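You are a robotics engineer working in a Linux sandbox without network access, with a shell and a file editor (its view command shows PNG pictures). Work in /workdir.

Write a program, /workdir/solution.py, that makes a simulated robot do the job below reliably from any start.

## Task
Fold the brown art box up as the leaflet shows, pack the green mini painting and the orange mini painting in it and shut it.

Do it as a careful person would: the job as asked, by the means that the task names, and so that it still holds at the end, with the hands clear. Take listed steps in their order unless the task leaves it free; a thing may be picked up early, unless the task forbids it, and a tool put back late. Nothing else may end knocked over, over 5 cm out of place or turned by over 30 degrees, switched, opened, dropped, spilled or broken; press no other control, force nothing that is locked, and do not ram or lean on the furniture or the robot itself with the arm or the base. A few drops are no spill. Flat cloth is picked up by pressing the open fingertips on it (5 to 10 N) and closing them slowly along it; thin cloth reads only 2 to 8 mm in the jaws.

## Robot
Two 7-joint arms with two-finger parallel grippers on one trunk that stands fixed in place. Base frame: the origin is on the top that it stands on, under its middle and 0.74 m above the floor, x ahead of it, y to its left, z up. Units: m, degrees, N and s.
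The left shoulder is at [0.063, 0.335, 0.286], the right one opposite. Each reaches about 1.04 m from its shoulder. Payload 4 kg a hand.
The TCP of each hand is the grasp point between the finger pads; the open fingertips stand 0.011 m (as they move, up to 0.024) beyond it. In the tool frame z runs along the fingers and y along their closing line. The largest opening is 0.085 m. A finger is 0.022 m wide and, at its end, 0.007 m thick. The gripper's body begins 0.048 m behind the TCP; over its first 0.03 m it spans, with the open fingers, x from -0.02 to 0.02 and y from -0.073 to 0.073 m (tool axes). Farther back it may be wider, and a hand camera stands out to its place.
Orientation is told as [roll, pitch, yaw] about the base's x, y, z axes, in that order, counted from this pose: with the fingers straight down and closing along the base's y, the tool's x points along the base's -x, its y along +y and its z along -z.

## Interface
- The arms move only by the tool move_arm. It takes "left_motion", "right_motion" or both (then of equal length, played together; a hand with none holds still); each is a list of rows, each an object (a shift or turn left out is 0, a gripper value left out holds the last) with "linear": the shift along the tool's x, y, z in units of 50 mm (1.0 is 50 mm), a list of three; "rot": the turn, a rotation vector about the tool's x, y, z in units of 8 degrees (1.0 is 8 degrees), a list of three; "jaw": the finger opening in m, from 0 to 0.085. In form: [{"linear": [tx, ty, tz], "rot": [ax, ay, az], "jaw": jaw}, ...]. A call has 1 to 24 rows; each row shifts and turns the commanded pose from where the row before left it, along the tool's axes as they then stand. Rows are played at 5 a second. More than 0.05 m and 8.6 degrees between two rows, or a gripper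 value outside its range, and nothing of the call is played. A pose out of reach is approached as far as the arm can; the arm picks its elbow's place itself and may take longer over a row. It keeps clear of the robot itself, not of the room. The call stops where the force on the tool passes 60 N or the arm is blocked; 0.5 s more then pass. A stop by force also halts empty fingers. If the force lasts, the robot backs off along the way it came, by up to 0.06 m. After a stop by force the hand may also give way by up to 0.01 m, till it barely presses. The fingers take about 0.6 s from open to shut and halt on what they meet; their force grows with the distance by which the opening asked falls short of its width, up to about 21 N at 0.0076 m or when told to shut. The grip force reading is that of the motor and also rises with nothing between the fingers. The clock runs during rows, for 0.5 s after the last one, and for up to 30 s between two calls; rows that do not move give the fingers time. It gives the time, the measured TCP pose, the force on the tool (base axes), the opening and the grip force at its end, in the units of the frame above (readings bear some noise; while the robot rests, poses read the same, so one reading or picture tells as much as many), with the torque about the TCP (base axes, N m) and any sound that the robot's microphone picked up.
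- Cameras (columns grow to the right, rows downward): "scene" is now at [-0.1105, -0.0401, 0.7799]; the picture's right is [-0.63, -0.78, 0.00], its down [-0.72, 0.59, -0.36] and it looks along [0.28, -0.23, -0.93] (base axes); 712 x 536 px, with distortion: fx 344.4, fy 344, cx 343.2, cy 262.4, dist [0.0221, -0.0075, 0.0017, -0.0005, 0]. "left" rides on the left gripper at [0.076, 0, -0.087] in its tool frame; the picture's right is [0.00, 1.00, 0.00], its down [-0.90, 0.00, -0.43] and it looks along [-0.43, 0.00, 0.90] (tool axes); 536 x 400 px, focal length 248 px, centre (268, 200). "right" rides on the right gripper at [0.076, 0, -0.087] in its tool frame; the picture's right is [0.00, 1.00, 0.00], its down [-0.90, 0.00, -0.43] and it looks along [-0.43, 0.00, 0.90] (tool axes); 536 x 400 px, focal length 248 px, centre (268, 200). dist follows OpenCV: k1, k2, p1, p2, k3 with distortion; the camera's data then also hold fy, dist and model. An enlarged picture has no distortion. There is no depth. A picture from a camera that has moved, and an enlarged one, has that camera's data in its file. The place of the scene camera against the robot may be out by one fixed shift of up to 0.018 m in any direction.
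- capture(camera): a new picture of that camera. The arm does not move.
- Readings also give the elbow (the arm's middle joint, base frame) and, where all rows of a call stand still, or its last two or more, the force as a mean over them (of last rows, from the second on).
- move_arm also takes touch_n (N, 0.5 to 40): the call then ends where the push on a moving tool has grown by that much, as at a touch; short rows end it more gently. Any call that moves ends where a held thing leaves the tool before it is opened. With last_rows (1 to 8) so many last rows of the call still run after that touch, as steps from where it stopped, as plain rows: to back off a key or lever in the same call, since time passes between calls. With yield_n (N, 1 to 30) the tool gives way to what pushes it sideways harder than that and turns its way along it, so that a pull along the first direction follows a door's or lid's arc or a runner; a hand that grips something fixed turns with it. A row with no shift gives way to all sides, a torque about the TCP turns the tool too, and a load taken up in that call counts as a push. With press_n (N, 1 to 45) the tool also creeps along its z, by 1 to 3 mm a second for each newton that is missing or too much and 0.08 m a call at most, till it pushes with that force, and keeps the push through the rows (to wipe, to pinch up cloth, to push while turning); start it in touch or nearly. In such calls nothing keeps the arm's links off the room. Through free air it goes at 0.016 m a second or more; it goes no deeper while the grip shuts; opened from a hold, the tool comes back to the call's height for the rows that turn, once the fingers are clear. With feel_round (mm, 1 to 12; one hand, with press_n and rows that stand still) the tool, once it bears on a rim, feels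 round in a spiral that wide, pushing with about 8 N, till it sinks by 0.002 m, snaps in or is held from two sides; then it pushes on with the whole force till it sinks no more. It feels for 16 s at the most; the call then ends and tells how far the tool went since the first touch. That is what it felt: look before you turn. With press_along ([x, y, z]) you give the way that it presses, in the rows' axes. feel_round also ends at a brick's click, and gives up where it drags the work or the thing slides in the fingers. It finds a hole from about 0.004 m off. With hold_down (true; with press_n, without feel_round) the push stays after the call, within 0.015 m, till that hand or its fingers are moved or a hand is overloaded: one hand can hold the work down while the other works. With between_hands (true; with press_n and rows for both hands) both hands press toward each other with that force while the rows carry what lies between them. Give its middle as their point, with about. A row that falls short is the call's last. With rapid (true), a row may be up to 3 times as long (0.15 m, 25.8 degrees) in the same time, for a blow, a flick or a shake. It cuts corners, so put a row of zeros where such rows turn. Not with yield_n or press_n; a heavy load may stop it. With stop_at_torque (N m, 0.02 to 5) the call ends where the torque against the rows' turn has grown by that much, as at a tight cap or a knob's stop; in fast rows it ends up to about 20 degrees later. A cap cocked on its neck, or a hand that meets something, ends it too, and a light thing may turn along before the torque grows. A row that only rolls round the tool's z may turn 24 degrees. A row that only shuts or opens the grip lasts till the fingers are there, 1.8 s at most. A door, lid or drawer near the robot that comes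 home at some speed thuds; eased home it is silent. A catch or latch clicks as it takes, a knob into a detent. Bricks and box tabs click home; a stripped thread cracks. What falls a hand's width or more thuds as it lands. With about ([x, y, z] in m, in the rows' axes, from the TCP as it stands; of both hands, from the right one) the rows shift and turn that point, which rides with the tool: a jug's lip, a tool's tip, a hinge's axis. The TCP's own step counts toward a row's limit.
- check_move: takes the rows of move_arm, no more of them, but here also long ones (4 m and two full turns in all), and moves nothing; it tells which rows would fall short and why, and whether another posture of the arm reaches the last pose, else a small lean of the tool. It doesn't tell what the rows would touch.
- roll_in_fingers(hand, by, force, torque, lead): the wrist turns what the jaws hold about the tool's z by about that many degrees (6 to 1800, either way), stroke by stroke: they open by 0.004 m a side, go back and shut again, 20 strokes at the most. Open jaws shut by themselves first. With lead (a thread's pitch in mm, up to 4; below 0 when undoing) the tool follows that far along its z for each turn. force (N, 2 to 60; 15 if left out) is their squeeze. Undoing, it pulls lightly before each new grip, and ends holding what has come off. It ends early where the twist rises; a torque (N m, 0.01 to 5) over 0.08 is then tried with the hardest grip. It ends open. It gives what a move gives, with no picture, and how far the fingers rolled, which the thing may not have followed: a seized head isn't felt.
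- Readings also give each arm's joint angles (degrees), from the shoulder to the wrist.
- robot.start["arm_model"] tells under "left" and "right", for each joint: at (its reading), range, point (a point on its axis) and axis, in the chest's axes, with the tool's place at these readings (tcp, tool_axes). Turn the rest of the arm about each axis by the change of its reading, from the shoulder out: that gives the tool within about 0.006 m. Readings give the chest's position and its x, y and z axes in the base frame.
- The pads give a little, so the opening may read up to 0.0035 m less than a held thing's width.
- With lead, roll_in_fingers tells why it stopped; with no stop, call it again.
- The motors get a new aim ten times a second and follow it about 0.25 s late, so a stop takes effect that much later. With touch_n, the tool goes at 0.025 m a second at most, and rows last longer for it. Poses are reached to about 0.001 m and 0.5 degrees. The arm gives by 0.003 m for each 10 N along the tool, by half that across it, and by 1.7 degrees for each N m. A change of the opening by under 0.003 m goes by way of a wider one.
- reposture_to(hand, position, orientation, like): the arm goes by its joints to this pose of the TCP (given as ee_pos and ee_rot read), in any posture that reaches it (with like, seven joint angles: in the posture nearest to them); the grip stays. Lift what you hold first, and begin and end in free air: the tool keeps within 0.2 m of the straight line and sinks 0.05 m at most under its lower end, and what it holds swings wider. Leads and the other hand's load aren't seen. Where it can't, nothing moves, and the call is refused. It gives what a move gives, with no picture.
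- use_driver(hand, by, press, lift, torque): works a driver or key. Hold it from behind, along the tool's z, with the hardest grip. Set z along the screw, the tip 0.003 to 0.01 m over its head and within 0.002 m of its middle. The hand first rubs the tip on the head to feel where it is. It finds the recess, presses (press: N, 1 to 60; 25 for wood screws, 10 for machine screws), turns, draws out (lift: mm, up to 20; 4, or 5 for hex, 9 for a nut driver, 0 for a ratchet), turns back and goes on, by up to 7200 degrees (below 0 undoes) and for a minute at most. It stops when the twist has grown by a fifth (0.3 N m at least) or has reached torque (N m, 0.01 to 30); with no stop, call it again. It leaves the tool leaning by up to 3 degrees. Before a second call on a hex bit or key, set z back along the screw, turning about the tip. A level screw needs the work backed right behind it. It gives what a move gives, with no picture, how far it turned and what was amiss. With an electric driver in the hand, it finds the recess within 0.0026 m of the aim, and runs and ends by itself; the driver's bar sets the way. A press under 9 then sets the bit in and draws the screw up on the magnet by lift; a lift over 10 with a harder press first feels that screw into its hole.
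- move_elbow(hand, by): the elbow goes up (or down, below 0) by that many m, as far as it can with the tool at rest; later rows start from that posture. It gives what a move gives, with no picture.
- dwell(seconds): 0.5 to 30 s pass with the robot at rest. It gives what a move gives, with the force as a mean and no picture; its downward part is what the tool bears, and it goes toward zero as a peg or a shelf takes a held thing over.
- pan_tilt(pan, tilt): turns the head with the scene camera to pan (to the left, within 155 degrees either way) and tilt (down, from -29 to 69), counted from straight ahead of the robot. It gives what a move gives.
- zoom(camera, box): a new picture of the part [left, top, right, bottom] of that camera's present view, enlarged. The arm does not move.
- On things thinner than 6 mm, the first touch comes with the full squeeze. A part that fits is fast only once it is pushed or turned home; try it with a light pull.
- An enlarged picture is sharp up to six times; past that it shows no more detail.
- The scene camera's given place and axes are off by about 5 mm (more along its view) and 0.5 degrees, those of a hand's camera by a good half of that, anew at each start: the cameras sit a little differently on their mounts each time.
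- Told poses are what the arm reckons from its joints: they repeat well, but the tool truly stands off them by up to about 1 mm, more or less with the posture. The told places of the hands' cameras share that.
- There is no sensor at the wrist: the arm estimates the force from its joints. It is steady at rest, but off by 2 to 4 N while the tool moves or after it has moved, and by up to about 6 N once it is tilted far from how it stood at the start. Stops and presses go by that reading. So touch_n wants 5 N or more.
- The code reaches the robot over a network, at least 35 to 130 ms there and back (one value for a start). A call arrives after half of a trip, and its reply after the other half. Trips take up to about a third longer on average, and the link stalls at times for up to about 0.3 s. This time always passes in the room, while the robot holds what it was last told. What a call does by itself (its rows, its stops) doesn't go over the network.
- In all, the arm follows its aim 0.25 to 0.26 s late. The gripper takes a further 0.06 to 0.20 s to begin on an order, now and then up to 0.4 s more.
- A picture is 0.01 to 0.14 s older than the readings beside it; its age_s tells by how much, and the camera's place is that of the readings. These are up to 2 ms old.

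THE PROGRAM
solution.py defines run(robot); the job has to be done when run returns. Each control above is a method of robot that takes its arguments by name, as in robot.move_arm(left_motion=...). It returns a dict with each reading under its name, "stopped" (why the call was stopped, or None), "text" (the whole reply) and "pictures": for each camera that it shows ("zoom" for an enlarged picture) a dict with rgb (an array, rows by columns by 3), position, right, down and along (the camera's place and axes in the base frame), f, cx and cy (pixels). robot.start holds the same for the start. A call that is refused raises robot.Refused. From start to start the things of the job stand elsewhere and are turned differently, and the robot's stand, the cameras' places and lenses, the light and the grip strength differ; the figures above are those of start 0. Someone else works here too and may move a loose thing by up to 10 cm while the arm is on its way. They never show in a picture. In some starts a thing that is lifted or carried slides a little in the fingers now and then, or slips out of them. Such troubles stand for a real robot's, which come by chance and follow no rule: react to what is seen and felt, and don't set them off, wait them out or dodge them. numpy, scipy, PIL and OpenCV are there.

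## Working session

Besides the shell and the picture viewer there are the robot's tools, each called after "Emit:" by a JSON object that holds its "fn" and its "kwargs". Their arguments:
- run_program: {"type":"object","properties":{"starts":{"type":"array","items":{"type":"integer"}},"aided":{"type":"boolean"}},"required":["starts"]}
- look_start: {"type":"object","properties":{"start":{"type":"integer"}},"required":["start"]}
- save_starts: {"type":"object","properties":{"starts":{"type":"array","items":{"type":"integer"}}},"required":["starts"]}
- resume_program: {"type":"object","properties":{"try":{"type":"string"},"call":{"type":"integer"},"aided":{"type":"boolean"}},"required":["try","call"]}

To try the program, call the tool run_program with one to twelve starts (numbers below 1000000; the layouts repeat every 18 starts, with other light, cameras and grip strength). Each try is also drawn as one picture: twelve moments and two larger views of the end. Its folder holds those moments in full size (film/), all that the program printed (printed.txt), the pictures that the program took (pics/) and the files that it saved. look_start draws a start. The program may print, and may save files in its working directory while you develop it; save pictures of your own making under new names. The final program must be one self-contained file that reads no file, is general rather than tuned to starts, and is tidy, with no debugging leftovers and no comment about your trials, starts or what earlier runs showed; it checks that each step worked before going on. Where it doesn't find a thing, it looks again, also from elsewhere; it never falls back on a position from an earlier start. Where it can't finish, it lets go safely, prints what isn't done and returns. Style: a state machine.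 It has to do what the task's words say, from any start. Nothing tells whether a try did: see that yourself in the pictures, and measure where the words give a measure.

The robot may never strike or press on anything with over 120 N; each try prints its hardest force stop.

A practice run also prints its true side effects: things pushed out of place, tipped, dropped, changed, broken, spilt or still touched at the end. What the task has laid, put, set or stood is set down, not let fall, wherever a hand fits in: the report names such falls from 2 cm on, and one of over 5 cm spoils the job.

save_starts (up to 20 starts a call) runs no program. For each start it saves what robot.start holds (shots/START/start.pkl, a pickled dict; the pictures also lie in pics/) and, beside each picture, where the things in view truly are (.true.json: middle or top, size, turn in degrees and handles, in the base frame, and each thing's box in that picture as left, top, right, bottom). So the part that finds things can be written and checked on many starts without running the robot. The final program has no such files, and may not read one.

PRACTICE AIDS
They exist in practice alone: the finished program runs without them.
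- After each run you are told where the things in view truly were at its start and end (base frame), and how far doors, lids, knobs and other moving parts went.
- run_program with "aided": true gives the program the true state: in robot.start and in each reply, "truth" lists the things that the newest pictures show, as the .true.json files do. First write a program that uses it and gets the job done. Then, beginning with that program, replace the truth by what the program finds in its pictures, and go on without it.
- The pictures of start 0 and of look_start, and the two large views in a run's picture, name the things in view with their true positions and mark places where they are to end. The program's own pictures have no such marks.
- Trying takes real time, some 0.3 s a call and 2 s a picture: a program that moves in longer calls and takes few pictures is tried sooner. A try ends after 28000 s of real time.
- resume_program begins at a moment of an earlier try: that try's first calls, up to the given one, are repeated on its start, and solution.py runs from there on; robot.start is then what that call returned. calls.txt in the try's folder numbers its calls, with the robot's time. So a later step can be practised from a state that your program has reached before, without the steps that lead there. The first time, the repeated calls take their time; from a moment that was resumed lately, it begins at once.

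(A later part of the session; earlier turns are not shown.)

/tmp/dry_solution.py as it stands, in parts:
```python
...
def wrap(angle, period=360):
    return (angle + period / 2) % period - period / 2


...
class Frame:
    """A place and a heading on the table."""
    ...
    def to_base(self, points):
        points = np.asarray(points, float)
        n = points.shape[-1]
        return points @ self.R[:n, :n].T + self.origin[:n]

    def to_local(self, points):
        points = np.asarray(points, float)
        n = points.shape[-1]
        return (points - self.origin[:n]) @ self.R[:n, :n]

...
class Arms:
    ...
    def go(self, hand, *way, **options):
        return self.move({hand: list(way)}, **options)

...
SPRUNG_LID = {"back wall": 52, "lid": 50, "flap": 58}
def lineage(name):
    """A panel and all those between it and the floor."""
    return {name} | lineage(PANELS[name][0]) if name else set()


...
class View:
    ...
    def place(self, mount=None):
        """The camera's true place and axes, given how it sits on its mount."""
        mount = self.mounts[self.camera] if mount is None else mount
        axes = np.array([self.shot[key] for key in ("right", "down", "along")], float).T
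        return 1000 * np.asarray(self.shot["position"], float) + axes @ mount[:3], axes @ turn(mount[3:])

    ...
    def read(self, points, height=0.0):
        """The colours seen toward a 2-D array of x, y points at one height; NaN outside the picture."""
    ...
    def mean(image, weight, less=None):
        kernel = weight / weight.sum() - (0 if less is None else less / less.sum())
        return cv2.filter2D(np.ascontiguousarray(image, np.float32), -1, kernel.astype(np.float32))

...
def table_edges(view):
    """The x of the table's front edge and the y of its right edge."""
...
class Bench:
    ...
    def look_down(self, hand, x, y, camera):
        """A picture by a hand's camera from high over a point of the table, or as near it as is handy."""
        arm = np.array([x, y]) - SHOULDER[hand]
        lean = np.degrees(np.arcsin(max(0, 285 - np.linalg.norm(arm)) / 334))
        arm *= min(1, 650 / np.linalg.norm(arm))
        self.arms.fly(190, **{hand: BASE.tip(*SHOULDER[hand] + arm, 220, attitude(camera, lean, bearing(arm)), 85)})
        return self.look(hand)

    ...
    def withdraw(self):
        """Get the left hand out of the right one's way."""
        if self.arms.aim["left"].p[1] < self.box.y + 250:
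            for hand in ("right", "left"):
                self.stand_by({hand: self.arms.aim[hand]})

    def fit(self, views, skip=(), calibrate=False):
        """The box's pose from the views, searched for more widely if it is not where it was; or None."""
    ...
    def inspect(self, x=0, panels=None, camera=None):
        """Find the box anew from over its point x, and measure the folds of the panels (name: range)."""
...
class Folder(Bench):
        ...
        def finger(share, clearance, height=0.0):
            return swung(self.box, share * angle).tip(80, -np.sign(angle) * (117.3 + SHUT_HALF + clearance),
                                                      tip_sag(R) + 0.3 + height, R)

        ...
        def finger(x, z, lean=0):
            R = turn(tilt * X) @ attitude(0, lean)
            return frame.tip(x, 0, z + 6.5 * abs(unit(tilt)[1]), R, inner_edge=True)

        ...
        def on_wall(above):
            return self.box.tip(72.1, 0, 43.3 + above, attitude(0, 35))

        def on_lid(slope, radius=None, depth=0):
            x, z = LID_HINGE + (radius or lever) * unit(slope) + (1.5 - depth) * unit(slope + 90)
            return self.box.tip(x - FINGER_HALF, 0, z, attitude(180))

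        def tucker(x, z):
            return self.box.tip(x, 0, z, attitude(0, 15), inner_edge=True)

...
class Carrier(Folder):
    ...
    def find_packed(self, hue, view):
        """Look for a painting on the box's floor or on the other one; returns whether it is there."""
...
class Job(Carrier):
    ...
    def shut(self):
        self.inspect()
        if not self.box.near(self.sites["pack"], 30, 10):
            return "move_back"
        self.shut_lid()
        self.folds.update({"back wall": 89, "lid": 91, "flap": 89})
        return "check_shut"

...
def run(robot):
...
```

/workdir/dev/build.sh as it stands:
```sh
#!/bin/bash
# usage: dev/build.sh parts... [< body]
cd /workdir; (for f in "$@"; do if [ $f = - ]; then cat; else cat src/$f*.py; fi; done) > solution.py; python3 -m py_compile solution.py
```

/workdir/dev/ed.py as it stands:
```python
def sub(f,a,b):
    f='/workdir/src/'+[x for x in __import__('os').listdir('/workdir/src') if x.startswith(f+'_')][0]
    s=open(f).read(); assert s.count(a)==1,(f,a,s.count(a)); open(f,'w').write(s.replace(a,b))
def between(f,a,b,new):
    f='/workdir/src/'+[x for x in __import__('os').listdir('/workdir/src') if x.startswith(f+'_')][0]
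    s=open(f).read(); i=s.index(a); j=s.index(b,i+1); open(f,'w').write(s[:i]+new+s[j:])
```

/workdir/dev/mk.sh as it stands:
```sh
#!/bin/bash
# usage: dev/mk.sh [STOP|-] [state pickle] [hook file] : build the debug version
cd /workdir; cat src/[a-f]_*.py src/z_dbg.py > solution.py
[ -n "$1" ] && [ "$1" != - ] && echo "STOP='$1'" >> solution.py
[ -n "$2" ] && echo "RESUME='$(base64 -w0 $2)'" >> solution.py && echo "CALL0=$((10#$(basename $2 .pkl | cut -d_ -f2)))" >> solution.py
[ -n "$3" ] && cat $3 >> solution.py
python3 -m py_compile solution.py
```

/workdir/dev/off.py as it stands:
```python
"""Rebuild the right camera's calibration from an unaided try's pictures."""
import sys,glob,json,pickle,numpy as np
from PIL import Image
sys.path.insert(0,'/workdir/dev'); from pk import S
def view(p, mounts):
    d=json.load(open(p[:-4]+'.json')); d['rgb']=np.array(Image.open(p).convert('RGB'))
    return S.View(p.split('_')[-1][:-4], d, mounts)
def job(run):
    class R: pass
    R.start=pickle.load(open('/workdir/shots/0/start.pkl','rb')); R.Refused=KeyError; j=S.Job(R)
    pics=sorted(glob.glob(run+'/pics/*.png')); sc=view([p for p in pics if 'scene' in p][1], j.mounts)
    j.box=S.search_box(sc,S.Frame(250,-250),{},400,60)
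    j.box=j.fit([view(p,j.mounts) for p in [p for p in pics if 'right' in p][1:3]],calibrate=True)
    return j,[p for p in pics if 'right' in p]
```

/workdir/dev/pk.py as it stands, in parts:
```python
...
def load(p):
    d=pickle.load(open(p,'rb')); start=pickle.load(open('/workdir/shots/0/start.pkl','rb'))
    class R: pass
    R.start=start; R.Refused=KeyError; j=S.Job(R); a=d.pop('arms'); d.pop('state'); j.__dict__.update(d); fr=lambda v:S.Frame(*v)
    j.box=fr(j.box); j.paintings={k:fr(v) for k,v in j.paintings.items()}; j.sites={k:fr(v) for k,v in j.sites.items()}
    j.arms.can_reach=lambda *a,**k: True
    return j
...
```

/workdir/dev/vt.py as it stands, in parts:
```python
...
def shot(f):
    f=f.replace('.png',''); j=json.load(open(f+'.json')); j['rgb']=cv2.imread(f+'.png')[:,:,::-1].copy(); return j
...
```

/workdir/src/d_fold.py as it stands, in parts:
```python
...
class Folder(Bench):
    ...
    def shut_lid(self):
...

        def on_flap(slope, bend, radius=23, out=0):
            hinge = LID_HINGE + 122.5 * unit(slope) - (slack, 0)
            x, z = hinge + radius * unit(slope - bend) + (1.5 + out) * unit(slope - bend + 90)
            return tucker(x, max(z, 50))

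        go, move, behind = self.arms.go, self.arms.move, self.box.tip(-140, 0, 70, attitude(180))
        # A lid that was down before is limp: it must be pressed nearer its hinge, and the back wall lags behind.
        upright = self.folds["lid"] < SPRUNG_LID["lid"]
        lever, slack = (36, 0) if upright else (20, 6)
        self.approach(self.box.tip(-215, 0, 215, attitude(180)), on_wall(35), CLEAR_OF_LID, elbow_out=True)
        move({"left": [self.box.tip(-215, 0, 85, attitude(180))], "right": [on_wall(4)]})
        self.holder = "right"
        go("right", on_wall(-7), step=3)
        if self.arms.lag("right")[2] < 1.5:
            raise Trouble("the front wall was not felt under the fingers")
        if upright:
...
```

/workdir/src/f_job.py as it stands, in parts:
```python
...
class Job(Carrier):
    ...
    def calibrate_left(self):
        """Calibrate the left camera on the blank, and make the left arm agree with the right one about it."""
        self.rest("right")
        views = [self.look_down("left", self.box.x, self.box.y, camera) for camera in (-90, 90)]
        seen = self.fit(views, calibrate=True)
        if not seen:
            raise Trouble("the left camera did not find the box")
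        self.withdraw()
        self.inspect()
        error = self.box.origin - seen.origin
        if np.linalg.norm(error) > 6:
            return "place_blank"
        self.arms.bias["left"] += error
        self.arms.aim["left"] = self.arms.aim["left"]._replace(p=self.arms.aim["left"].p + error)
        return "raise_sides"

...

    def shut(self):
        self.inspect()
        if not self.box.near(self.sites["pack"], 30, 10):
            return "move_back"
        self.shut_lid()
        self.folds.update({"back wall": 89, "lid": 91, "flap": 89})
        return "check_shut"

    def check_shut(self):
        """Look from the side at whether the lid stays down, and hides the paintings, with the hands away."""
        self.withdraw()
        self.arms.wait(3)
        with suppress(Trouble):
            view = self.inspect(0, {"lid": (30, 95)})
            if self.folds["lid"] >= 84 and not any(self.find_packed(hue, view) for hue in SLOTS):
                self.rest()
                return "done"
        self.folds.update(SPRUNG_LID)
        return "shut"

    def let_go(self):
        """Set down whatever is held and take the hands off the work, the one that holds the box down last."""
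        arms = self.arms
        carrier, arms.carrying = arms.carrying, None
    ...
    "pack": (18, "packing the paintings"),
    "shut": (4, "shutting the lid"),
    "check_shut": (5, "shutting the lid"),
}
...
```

```bash
cd /workdir && cat > /tmp/e.py <<'E'
exec(open('/workdir/dev/ed.py').read())
sub('d','''        self.folds.update(SPRUNG_LID)
        self.holder = "left"
        go("right", on_wall(10), tucker(95, 60), tucker(95, 110), step=10)
        go("left", on_lid(34, depth=0.5), on_lid(28, depth=1))
''','''        self.folds.update(SPRUNG_LID)
        # The front wall is held till the lid is low: a steeper lid would squeeze the box out from under the finger.
        go("left", on_lid(34, depth=0.5), on_lid(28, depth=1))
        self.holder = "left"
        go("right", on_wall(10), tucker(95, 60), tucker(95, 110), step=10)
''')
sub('d','''upright = self.folds["lid"] < SPRUNG_LID["lid"]''','''upright = self.folds["lid"] < 35''')
sub('c','''        self.withdraw()
        for camera in (first, -first, 0):
            view = self.look_down("right", *self.box.to_base([x, -camera / 9]), camera)
            for _ in range(2):
                box''','''        guesses = [{name: np.quantile(span, share) for name, span in panels.items()} for share in (0.2, 0.5, 0.8)]
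        self.withdraw()
        for camera in (first, -first, 0):
            view = self.look_down("right", *self.box.to_base([x, -camera / 9]), camera)
            for guess in [{}, {}] + guesses:
                self.folds.update(guess)
                box''')
sub('f','''    def shut(self):
        self.inspect()
''','''    def shut(self):
        self.inspect(0, {"lid": (0, 60)})
''')
sub('f','''"shut": (4, "shutting the lid"),''','''"shut": (7, "shutting the lid"),''')
sub('f','''"check_shut": (5, "shutting the lid"),''','''"check_shut": (7, "shutting the lid"),''')
E
python3 /tmp/e.py && cat > /tmp/t2.py <<'E'
import sys,time,os; sys.path.insert(0,'/workdir/dev')
from off import *
from multiprocessing import Pool
num=lambda p:int(os.path.basename(p).split('_')[0])
def one(run):
    j,rights=job(run); rights=sorted(rights,key=num); out=[]
    edge=np.mean([S.table_edges(view(p,j.mounts))[0] for p in rights[1:3]])
    j.withdraw=lambda:None
    n=11 if run[-3:] in('114','103') else 4 if run.endswith('105') else 2
    for p in rights[-n:]:
        v=view(p,j.mounts); j.look_down=lambda *a:v; row=[os.path.basename(p)[:3]]
        eye=v.place()[0]
        for name,f in (('open',{}),('sprung',S.SPRUNG_LID)):
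            j.folds={**S.OPEN_BOX,**f}; j.box=S.Frame(edge-93,eye[1]+(66 if v.shot['right'][0]<-0.5 else -66 if v.shot['right'][0]>0.5 else 0),0)
            try: j.inspect(0,{'lid':(0,60)}); row.append(f"{name}: {j.box.x-edge+93:.1f},{j.box.y:.1f},{j.box.yaw:.1f} lid {j.folds['lid']:.0f}")
            except S.Trouble: row.append(name+': none')
        out.append(' | '.join(row))
    return run[-12:]+'\n   '+'\n   '.join(out)
if __name__=='__main__':
    with Pool(4) as P:
        for o in P.imap(one,sorted(glob.glob('/workdir/runs/06[04]_*'))): print(o)
E
OMP_NUM_THREADS=1 timeout 550 python3 /tmp/t2.py
```

```text
060_start100
   374 | open: 0.1,-113.5,-0.2 lid 0 | sprung: 0.1,-113.5,-0.1 lid 0
   399 | open: 0.5,-113.8,0.1 lid 60 | sprung: 0.5,-113.8,0.1 lid 56
060_start101
   415 | open: -0.7,-115.0,-0.1 lid 0 | sprung: -0.8,-114.9,-0.1 lid 0
   441 | open: -0.9,-115.4,-0.2 lid 60 | sprung: -0.9,-115.4,-0.2 lid 56
060_start102
   395 | open: 1.4,-113.4,0.5 lid 60 | sprung: 1.4,-113.3,0.4 lid 57
   398 | open: 1.6,-113.1,0.4 lid 60 | sprung: 1.6,-113.1,0.4 lid 57
060_start103
   376 | open: 1.5,-116.2,-0.5 lid 0 | sprung: 1.4,-116.2,-0.5 lid 0
   383 | open: 1.5,-116.1,-0.4 lid 0 | sprung: 1.5,-116.1,-0.4 lid 0
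   400 | open: 1.7,-116.4,-0.3 lid 0 | sprung: 1.6,-116.4,-0.3 lid 0
   408 | open: 1.6,-116.3,-0.4 lid 0 | sprung: 1.6,-116.3,-0.4 lid 0
   425 | open: 1.6,-116.1,-0.5 lid 0 | sprung: 1.6,-116.1,-0.4 lid 0
   435 | open: 1.6,-116.2,-0.5 lid 0 | sprung: 1.5,-116.1,-0.5 lid 0
   455 | open: 1.6,-116.3,-0.4 lid 0 | sprung: 1.5,-116.2,-0.3 lid 0
   457 | open: 1.5,-116.3,-0.4 lid 0 | sprung: 1.4,-116.2,-0.3 lid 0
   486 | open: 7.9,-118.3,-0.2 lid 54 | sprung: 7.9,-118.2,-0.2 lid 45
   514 | open: 4.6,-118.1,0.3 lid 60 | sprung: 4.6,-118.1,0.3 lid 57
   538 | open: 2.6,-119.6,0.2 lid 60 | sprung: 2.6,-119.4,0.1 lid 57
060_start104
   426 | open: -0.9,-113.0,0.2 lid 0 | sprung: -0.9,-113.0,0.2 lid 0
   452 | open: -0.2,-112.4,-0.1 lid 60 | sprung: -0.3,-112.4,-0.1 lid 57
060_start105
   479 | open: -0.1,-214.3,-0.0 lid 60 | sprung: -0.2,-214.3,-0.0 lid 56
   481 | open: 0.1,-214.2,-0.2 lid 60 | sprung: 0.1,-214.2,-0.2 lid 60
   483 | open: -0.2,-214.2,-0.3 lid 60 | sprung: -0.2,-214.2,-0.3 lid 56
   508 | open: -0.1,-214.5,-0.0 lid 60 | sprung: -0.1,-214.5,0.0 lid 56
060_start106
   426 | open: 0.4,-113.9,0.0 lid 0 | sprung: 0.3,-113.9,0.1 lid 0
   450 | open: -1.0,-113.9,0.5 lid 60 | sprung: -1.0,-113.5,0.4 lid 57
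060_start107
   384 | open: 0.7,-114.0,-0.1 lid 0 | sprung: 0.6,-114.0,-0.0 lid 0
   409 | open: 0.4,-114.2,0.1 lid 60 | sprung: 0.4,-113.9,-0.1 lid 57
060_start108
   457 | open: -1.4,-115.6,-0.0 lid 0 | sprung: -1.4,-115.6,-0.0 lid 0
   481 | open: -1.1,-115.7,0.0 lid 60 | sprung: -1.0,-114.6,0.1 lid 57
060_start109
   431 | open: 1.5,-112.7,0.4 lid 0 | sprung: 1.4,-112.7,0.4 lid 0
   456 | open: 1.3,-113.2,0.5 lid 60 | sprung: 1.3,-113.2,0.5 lid 57
060_start110
   411 | open: 0.4,-114.4,0.3 lid 0 | sprung: 0.3,-114.4,0.3 lid 0
   436 | open: 0.4,-115.0,0.2 lid 60 | sprung: 0.4,-115.0,0.2 lid 57
060_start111
   411 | open: -1.5,-114.4,0.3 lid 0 | sprung: -1.6,-114.4,0.3 lid 0
   435 | open: -1.0,-114.9,0.3 lid 60 | sprung: -1.0,-114.9,0.3 lid 57
064_start112
   417 | open: -1.9,-113.4,-0.4 lid 0 | sprung: -1.9,-113.4,-0.3 lid 0
   442 | open: -2.2,-113.1,-0.3 lid 60 | sprung: -2.2,-113.2,-0.3 lid 57
064_start113
   402 | open: -0.3,-112.7,-0.2 lid 0 | sprung: -0.4,-112.7,-0.2 lid 0
   429 | open: 0.9,-112.6,-0.4 lid 60 | sprung: 0.9,-112.6,-0.4 lid 57
064_start114
   405 | open: 0.5,-114.3,0.3 lid 0 | sprung: 0.5,-114.3,0.3 lid 0
   407 | open: 0.5,-114.6,0.2 lid 0 | sprung: 0.5,-114.6,0.2 lid 0
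   433 | open: 45.1,-113.8,-0.2 lid 26 | sprung: 45.1,-113.8,-0.2 lid 16
   437 | open: 45.0,-114.0,0.1 lid 26 | sprung: 45.0,-114.0,0.1 lid 16
   439 | open: 44.7,-114.0,-0.0 lid 25 | sprung: 44.8,-114.0,0.0 lid 17
   447 | open: 45.0,-113.7,-0.2 lid 26 | sprung: 45.0,-113.7,-0.2 lid 16
   449 | open: 45.2,-113.9,-0.1 lid 26 | sprung: 45.2,-113.9,-0.1 lid 16
   451 | open: 45.1,-114.1,-0.2 lid 25 | sprung: 45.1,-114.1,-0.1 lid 17
   459 | open: 44.6,-113.8,-0.0 lid 26 | sprung: 44.6,-113.8,-0.0 lid 16
   461 | open: 45.0,-114.1,-0.0 lid 26 | sprung: 45.0,-114.1,-0.0 lid 16
   463 | open: 44.3,-113.7,0.1 lid 25 | sprung: 44.3,-113.7,0.1 lid 17
064_start115
   373 | open: -0.6,-114.5,-0.1 lid 0 | sprung: -0.7,-114.5,-0.1 lid 0
   399 | open: -0.1,-115.3,-0.1 lid 60 | sprung: -0.1,-115.3,-0.2 lid 57
064_start116
   484 | open: 0.9,-113.0,-0.1 lid 0 | sprung: 0.9,-113.0,-0.1 lid 0
   511 | open: 0.7,-112.7,-0.2 lid 60 | sprung: 0.7,-113.0,-0.1 lid 58
064_start117
   456 | open: -1.3,-114.4,-0.1 lid 0 | sprung: -1.3,-114.4,-0.1 lid 0
   482 | open: -1.2,-113.8,-0.1 lid 60 | sprung: -1.2,-113.8,-0.1 lid 57
064_start121
   398 | open: 0.7,-114.8,0.0 lid 0 | sprung: 0.6,-114.8,0.1 lid 0
   422 | open: 0.8,-115.0,0.2 lid 60 | sprung: 0.8,-115.0,0.2 lid 57
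064_start122
   432 | open: -0.5,-116.3,-0.0 lid 0 | sprung: -0.6,-116.3,-0.1 lid 0
   459 | open: -0.6,-116.0,-0.2 lid 60 | sprung: -0.6,-116.0,-0.2 lid 57
064_start123
   428 | open: -1.6,-209.0,-0.4 lid 0 | sprung: -1.6,-209.0,-0.4 lid 0
   457 | open: -1.1,-207.9,-0.2 lid 60 | sprung: -1.1,-207.9,-0.2 lid 57
064_start124
   392 | open: 0.1,-118.8,0.0 lid 0 | sprung: -0.0,-118.8,0.0 lid 0
   417 | open: 0.4,-119.2,0.3 lid 60 | sprung: 0.4,-119.1,0.2 lid 57
064_start125
   384 | open: 1.6,-116.4,-0.5 lid 0 | sprung: 1.6,-116.4,-0.4 lid 0
   408 | open: 2.4,-117.0,-0.6 lid 60 | sprung: 2.4,-117.0,-0.7 lid 57
064_start126
   452 | open: -1.4,-115.1,-0.1 lid 0 | sprung: -1.5,-115.1,-0.1 lid 0
   476 | open: -1.5,-114.9,-0.0 lid 60 | sprung: -1.5,-114.9,-0.0 lid 58
```

```bash
cd /workdir && python3 - <<'E'
import pickle
d=pickle.load(open('dev/st114/state_0357.pkl','rb')); d['folds'].update({"back wall": 52, "lid": 50, "flap": 58})
pickle.dump(d,open('dev/st114/state_0383.pkl','wb'))
E
echo "WATCH={'shut_lid':'scene'}" > dev/hook_w2.py; dev/mk.sh - dev/st114/state_0383.pkl dev/hook_w2.py
```

```text
(no output)
```

Emit:
{"fn": "resume_program", "kwargs": {"try": "064_start114", "call": 383, "aided": true}}

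```text
start 114: the program ran to its end; ended at 852 s after 57 calls; force stops 0; side effects: none; picture: runs/068_start114/film.png
truly, at the start (base frame, m): brown art box middle [0.21, -0.123, 0.002], turned 104.0 degrees; green mini painting middle [0.31, -0.312, 0.008], turned -113.0 degrees; brown art box inside top [0.209, -0.123, 0.003], turned 104.0 degrees; orange mini painting middle [0.134, 0.146, 0.008], turned -142.0 degrees; brown art box inner wall middle [0.344, -0.089, 0.002], turned to 0.0 degrees (shut 90.0, open 0.0); brown art box wall top middle [0.32, -0.095, 0.002], turned to -0.0 degrees (shut 90.0, open 0.0); brown art box front wall middle [0.296, -0.101, 0.002], turned to -0.0 degrees (shut 90.0, open 0.0); brown art box right front ear middle [0.274, -0.006, 0.002], turned to -0.0 degrees (shut 90.0, open 0.0); brown art box left front ear middle [0.322, -0.196, 0.002], turned to -0.0 degrees (shut 90.0, open 0.0)
truly, at the end (base frame, m): brown art box inside top [0.312, -0.115, 0.003], turned 90.0 degrees; yellow t-shirt middle [0.244, 0.363, 0.022], its own corners (two of the hem, then the upper outer ends) [[0.294, 0.386, 0.003], [0.24, 0.357, 0.002], [0.212, 0.425, 0.001], [0.288, 0.248, 0.002]], the middle of its top edge [0.199, 0.328, 0.002], 22% lying open
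truly, parts that move: brown art box inner wall turns from 90 (shut) to 0 (open) degrees: 0 at the start, 0 to 94.6 on the way, 93.5 at the end; brown art box wall top turns from 90 (shut) to 0 (open) degrees: -0 at the start, -0 to 86 on the way, 85.5 at the end; brown art box front wall turns from 90 (shut) to 0 (open) degrees: -0 at the start, -0 to 89.5 on the way, 89.3 at the end; brown art box right front ear turns from 90 (shut) to 0 (open) degrees: -0 at the start, -0 to -0 on the way, -0 at the end; brown art box left front ear turns from 90 (shut) to 0 (open) degrees: -0 at the start, -0 to 89.5 on the way, 89.5 at the end; brown art box lid turns from 90 (shut) to 0 (open) degrees: 46.5 at the start, 20.6 to 92.1 on the way, 92.1 at the end; brown art box back wall turns from 90 (shut) to 0 (open) degrees: 90.6 at the start, 47.4 to 90.6 on the way, 87.4 at the end; brown art box lid flap turns from 90 (shut) to 0 (open) degrees: 57.9 at the start, 57.9 to 96.9 on the way, 87.4 at the end
The box is folded, packed and shut.
```

```bash
cd /workdir; cat runs/068_start114/log.txt | sed 's/fw=89 //;s/iw=94 //;s/rs=89 //;s/ls=89 wt=85//' | cut -c1-230
```

```text
shut call 383 t 767
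   saw 358.9,-113.8,-0.1 lid=16 | true bw=48 rbe=92 rlw=90 l=21 lf=58 lbe=88 llw=91  box 357,-114,0 t0 g(352,-156,11,1,t0) o(352,-84,11,-1,t0)
move_back call 385 t 768
   saw 359.2,-114.2,-0.2 | true bw=48 rbe=92 rlw=90 l=21 lf=58 lbe=88 llw=91  box 357,-114,0 t0 g(352,-156,11,1,t0) o(352,-84,11,-1,t0)
move_back call 393 t 778
   saw 314.4,-114.7,0.1 | true bw=47 rbe=92 rlw=90 l=21 lf=58 lbe=88 llw=91 ls=89 wt=86 box 314,-115,0 t0 g(308,-157,11,1,t0) o(308,-85,11,-1,t0)
pack call 395 t 780
   saw 315.0,-114.8,0.1 | true bw=47 rbe=92 rlw=90 l=21 lf=58 lbe=88 llw=91 ls=89 wt=86 box 314,-115,0 t0 g(308,-157,11,1,t0) o(308,-85,11,-1,t0)
shut call 397 t 782
   saw 315.0,-114.8,0.1 lid=16 | true bw=47 rbe=92 rlw=90 l=21 lf=58 lbe=88 llw=91 ls=89 wt=86 box 314,-115,0 t0 g(308,-157,11,1,t0) o(308,-85,11,-1,t0)
     @ 404 shut_lid:988 l [-216.8    1.3  110.1] F[-0.7 -0.9  0.3] w0.0 r [85.4 -0.3 66.9] F[-2.1  2.7 -1.9] w0.0 bw=47 rbe=92 rlw=90 l=21 lf=58 lbe=88 llw=91 ls=89 wt=86 box 314,-115,0 t0 g(308,-157,11,1,t0) o(308,-85,11,-1,t0)
     @ 406 shut_lid:990 l [-216.5    1.3  110.5] F[-0.2 -0.3 -0.1] w0.0 r [87.2  0.3 59.6] F[1.5 0.6 8.7] w0.0 bw=47 rbe=92 rlw=90 l=21 lf=58 lbe=88 llw=91 ls=89 wt=86 box 314,-115,0 t0 g(308,-157,11,1,t0) o(308,-85,11,-1,t0)
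     @ 408 shut_lid:994 l [-66.2   1.  170.5] F[-0.6 -0.6 -0.4] w0.0 r [87.2  0.4 59.5] F[ 1.1 -0.1  8.1] w0.0 bw=75 rbe=92 rlw=90 l=28 lf=58 lbe=88 llw=91 ls=89 wt=86 box 314,-115,0 t0 g(308,-157,11,1,t0) o(308,-85,11,-1,t0)
     @ 410 shut_lid:995 l [-52.8   0.7  95.3] F[-1.2  0.   3.4] w0.0 r [87.5  0.4 59.3] F[1.2 0.6 8.7] w0.0 bw=91 rbe=92 rlw=90 l=45 lf=58 lbe=90 llw=91 ls=89 wt=86 box 314,-115,0 t0 g(308,-157,11,1,t0) o(308,-85,11,-1,t0)
     @ 412 shut_lid:1000 l [-47.6   1.   88.3] F[-1.9 -0.9  2.9] w0.0 r [87.5  0.4 59.3] F[0.8 1.  8.6] w0.0 bw=91 rbe=92 rlw=90 l=58 lf=58 lbe=90 llw=91 ls=89 wt=86 box 314,-115,0 t0 g(308,-157,11,1,t0) o(308,-85,11,-1,t0)
     @ 414 shut_lid:1002 l [-47.5   1.1  87.9] F[-1.9 -1.2  2.3] w0.0 r [112.2  -0.5 130.3] F[-1.9  0.7 -0.1] w0.0 bw=91 rbe=92 rlw=90 l=59 lf=58 lbe=90 llw=91 ls=89 wt=86 box 314,-115,0 t0 g(308,-157,11,1,t0) o(308,-85,11,-1,t0)
     @ 416 shut_lid:1003 l [-47.6   1.   87.6] F[-1.8 -1.3  1.4] w0.0 r [ 78.7  -0.3 112.2] F[-0.7  0.9  1.5] w0.0 bw=90 rbe=92 rlw=90 l=59 lf=66 lbe=90 llw=91 ls=89 wt=86 box 314,-115,0 t0 g(308,-157,11,1,t0) o(308,-85,11,-1,t0)
     @ 418 shut_lid:1004 l [-48.2   1.   87.6] F[-2.9 -0.2  0.6] w0.0 r [ 66.9  -0.3 100.9] F[2.  1.7 0.1] w0.0 bw=89 rbe=92 rlw=90 l=62 lf=97 lbe=90 llw=91 ls=89 wt=86 box 313,-115,0 t0 g(307,-157,11,1,t0) o(307,-85,11,0,t0)
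     @ 420 shut_lid:1006 l [-43.9   0.7  79.5] F[-2.3  0.7  7.6] w0.0 r [74.5 -0.  70.1] F[-1.4  0.1 -1.3] w0.0 bw=90 rbe=92 rlw=90 l=75 lf=96 lbe=90 llw=91 ls=89 wt=86 box 313,-115,0 t0 g(307,-157,11,1,t0) o(307,-85,11,0,t0)
     @ 422 shut_lid:1008 l [-43.8   0.6  79.5] F[-2.8  0.9  8.1] w0.0 r [ 96.4  -0.6 100.9] F[ 0.2  0.  -0.5] w0.0 bw=90 rbe=92 rlw=90 l=75 lf=96 lbe=90 llw=91 ls=89 wt=86 box 313,-115,0 t0 g(307,-157,11,1,t0) o(307,-85,11,0,t0)
     @ 424 shut_lid:1009 l [-42.8   0.5  70. ] F[-1.   1.1  4.2] w0.0 r [ 96.3  -0.6 100.7] F[-1.1 -1.  -1.5] w0.0 bw=88 rbe=92 rlw=90 l=91 lf=89 lbe=89 llw=91 ls=89 wt=86 box 313,-115,0 t0 g(308,-157,11,1,t0) o(308,-85,11,0,t0)
     @ 426 shut_lid:1014 l [-42.7   0.5  69.9] F[-1.   1.   3.7] w0.0 r [61.7 -0.2 75.2] F[-1.6  1.2  1.2] w0.0 bw=88 rbe=92 rlw=90 l=91 lf=88 lbe=89 llw=91 ls=89 wt=86 box 313,-115,0 t0 g(308,-157,11,1,t0) o(308,-85,11,0,t0)
     @ 428 shut_lid:1015 l [-42.7   0.5  69.9] F[-1.   0.8  3.2] w0.0 r [62.1 -0.1 71.2] F[-3.1 -0.6 17.7] w0.0 bw=88 rbe=92 rlw=90 l=91 lf=88 lbe=89 llw=91 ls=89 wt=86 box 314,-115,0 t0 g(308,-157,11,1,t0) o(308,-85,11,0,t0)
     @ 430 wait:159 l [-42.7   0.6  69.8] F[0.3 1.  1.8] w0.0 r [62.2  0.  71.2] F[-3.  -0.4 17.8] w0.0 bw=88 rbe=92 rlw=90 l=92 lf=88 lbe=89 llw=91 ls=89 wt=86 box 314,-115,0 t0 g(308,-157,11,1,t0) o(308,-85,11,0,t0)
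     @ 432 shut_lid:1017 l [-43.5   0.8 101.5] F[-0.3 -0.3  0.3] w0.0 r [ 61.8  -0.6 100.7] F[-0.3  0.5 -0.3] w0.0 bw=87 rbe=92 rlw=90 l=92 lf=87 lbe=89 llw=91 ls=89 wt=86 box 314,-115,0 t0 g(308,-157,11,1,t0) o(308,-85,11,0,t0)
check_shut call 432 t 832
   saw 313.9,-115.0,0.4 lid=86 | true bw=87 rlw=90 l=92 lf=87 llw=91 ls=89 wt=86 box 314,-115,0 t0
end t 852
```

```bash
cd /workdir && cat > /tmp/t3.py <<'E'
import sys,time,os; sys.path.insert(0,'/workdir/dev')
from off import *
from multiprocessing import Pool
num=lambda p:int(os.path.basename(p).split('_')[0])
def one(run):
    j,rights=job(run); rights=sorted(rights,key=num); out=[]
    edge=np.mean([S.table_edges(view(p,j.mounts))[0] for p in rights[1:3]])
    j.withdraw=lambda:None
    for p in rights[-(18 if run[-3:] in ('114','103') else 9):]:
        v=view(p,j.mounts); j.look_down=lambda *a:v
        eye=v.place()[0]
        if abs(v.shot['right'][0])<0.9 or abs(eye[0]-edge+93)>15: continue
        j.folds=dict(S.OPEN_BOX); j.box=S.Frame(edge-93,eye[1]+(66 if v.shot['right'][0]<-0.5 else -66),0)
        b=j.fit([v],[n for n in S.PANELS if 'back wall' in S.lineage(n)])
        if not b: continue
        j.box=b; s=''
        for h in S.SLOTS:
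            if j.find_packed(h,v):
                x,y=j.box.to_local(j.paintings[h].origin[:2]); s+=f"{h[0]}({x:.0f},{y:.0f},{S.wrap(j.paintings[h].yaw-b.yaw,180):.0f})"
        if s and (not out or out[-1]!=s): out.append(s)
    return run[-12:]+'  '+'  '.join(out)
if __name__=='__main__':
    with Pool(4) as P:
        for o in P.imap(one,sorted(glob.glob('/workdir/runs/06[04]_*'))): print(o)
E
OMP_NUM_THREADS=1 timeout 550 python3 /tmp/t3.py
```

```text
060_start100  g(-5,-26,-7)  g(-3,-39,-6)  g(-4,-43,-5)o(-3,31,-5)  g(-4,-44,-2)o(-3,31,-5)
060_start101  g(-4,-28,-7)  g(-4,-37,-4)  g(-3,-43,-4)o(-3,29,-2)
060_start102  g(-6,-27,-6)  g(-5,-37,-5)  g(-7,-42,-7)o(-4,30,-2)
060_start103  g(-6,-29,-7)  g(-6,-41,-3)  g(-6,-40,-3)  g(-6,-41,-3)  g(-6,-44,-3)o(-4,27,-1)  g(-6,-44,-3)o(-3,27,-2)  g(-6,-45,-3)o(-3,27,-2)
060_start104  g(-8,-29,-3)  g(-6,-40,-1)  g(-7,-42,-1)o(-3,30,-6)  g(-6,-41,-1)o(-2,30,-5)
060_start105  g(-1,-39,-4)  g(-1,-43,-4)o(-6,31,-6)
060_start106  g(-4,-28,-6)  g(-3,-40,-5)  g(-3,-40,-5)o(-0,31,-1)  g(-3,-40,-5)o(-0,31,-2)
060_start107  g(-2,-29,2)  g(-2,-39,-3)  g(-2,-41,-4)o(-2,31,-2)  g(-2,-41,2)o(-2,31,0)
060_start108  g(-2,-32,-6)  g(-1,-43,-3)  g(-1,-44,-3)o(-1,28,-2)  g(-1,-44,5)o(-2,28,-2)
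060_start109  g(-4,-26,-6)  g(-4,-39,-4)  g(-3,-39,-5)o(-4,31,-6)
060_start110  g(-4,-29,-6)  g(-4,-39,-5)  g(-4,-43,-6)o(-3,31,-2)  g(-4,-43,-6)o(-3,31,-3)
060_start111  g(-5,-28,-5)  g(-4,-41,-5)  g(-3,-41,-5)  g(-4,-41,-5)  g(-4,-42,-5)o(-4,30,-5)
064_start112  g(-2,-28,-6)  g(-1,-39,-5)  g(-2,-39,-5)o(-5,32,-7)  g(-1,-39,-5)o(-4,32,-8)
064_start113  g(-5,-27,-6)  g(-6,-41,-6)  g(-6,-42,-6)o(-3,30,-6)  g(-6,-42,-6)o(-4,30,-5)
064_start114  g(-4,-30,-6)  g(-2,-40,-5)  g(-3,-42,-5)o(-3,30,-2)  g(-3,-42,-5)o(-4,31,-2)  g(-7,-43,2)o(-6,30,-2)  g(-7,-44,-2)o(-6,30,-4)  g(-7,-42,-5)o(-6,30,-2)  g(-7,-44,-4)o(-7,30,-7)  g(-7,-43,2)o(-6,30,-2)  g(-7,-44,-2)o(-6,30,-7)
064_start115  g(-3,-30,3)  g(-1,-37,-5)  g(-1,-43,-5)o(-3,29,2)  g(-1,-41,-5)o(-2,28,-2)
064_start116  g(-4,-30,-7)  g(-4,-39,-2)  g(-4,-43,1)o(-3,28,-2)  g(-4,-44,1)o(-3,29,-2)
064_start117  g(-2,-39,-5)  g(-1,-40,-4)  g(-1,-39,-4)o(-4,31,-7)  g(-2,-39,-5)o(-4,31,-7)
064_start121  g(-4,-29,-6)  g(-3,-40,-5)  g(-3,-43,-5)o(-3,31,1)
064_start122  g(-0,-31,0)  g(0,-42,-3)  g(0,-44,-2)o(-5,28,-2)  g(0,-44,-3)o(-4,28,-2)
064_start123  g(-3,-30,-7)  g(1,-40,2)  g(1,-40,-4)o(-6,31,-7)  g(1,-40,-4)o(-6,31,-5)
064_start124  g(-0,-30,-6)  g(-1,-38,-5)  g(-1,-43,-4)o(-3,27,-2)  g(-1,-43,-4)o(-4,27,-3)
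064_start125  g(-5,-28,-6)  g(-5,-39,-5)  g(-5,-39,-6)o(-4,30,-6)  g(-4,-39,-6)o(-4,30,-6)
064_start126  g(-4,-30,-6)  g(-5,-41,-6)  g(-5,-41,-6)o(-4,31,-2)  g(-5,-41,-5)o(-3,30,1)
```

```bash
cd /workdir && dev/build.sh a_ b_ c_ d_ e_ f_ && cp solution.py dev/solution_069.py && cp -r src src_bak_069 && diff dev/solution_064.py solution.py; awk 'length>120' solution.py | wc -l; grep -n "truth\|open(\|pickle\|DEV" solution.py; python3 -m pyflakes solution.py 2>/dev/null; wc -l solution.py
```

```text
676a677
>         guesses = [{name: np.quantile(span, share) for name, span in panels.items()} for share in (0.2, 0.5, 0.8)]
680c681,682
<             for _ in range(2):
---
>             for guess in [{}, {}] + guesses:
>                 self.folds.update(guess)
983c985
<         upright = self.folds["lid"] < SPRUNG_LID["lid"]
---
>         upright = self.folds["lid"] < 35
996a999,1000
>         # The front wall is held till the lid is low: a steeper lid would squeeze the box out from under the finger.
>         go("left", on_lid(34, depth=0.5), on_lid(28, depth=1))
999d1002
<         go("left", on_lid(34, depth=0.5), on_lid(28, depth=1))
1469c1472
<         self.inspect()
---
>         self.inspect(0, {"lid": (0, 60)})
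1522,1523c1525,1526
<     "shut": (4, "shutting the lid"),
<     "check_shut": (5, "shutting the lid"),
---
>     "shut": (7, "shutting the lid"),
>     "check_shut": (7, "shutting the lid"),
0
1544 solution.py
```

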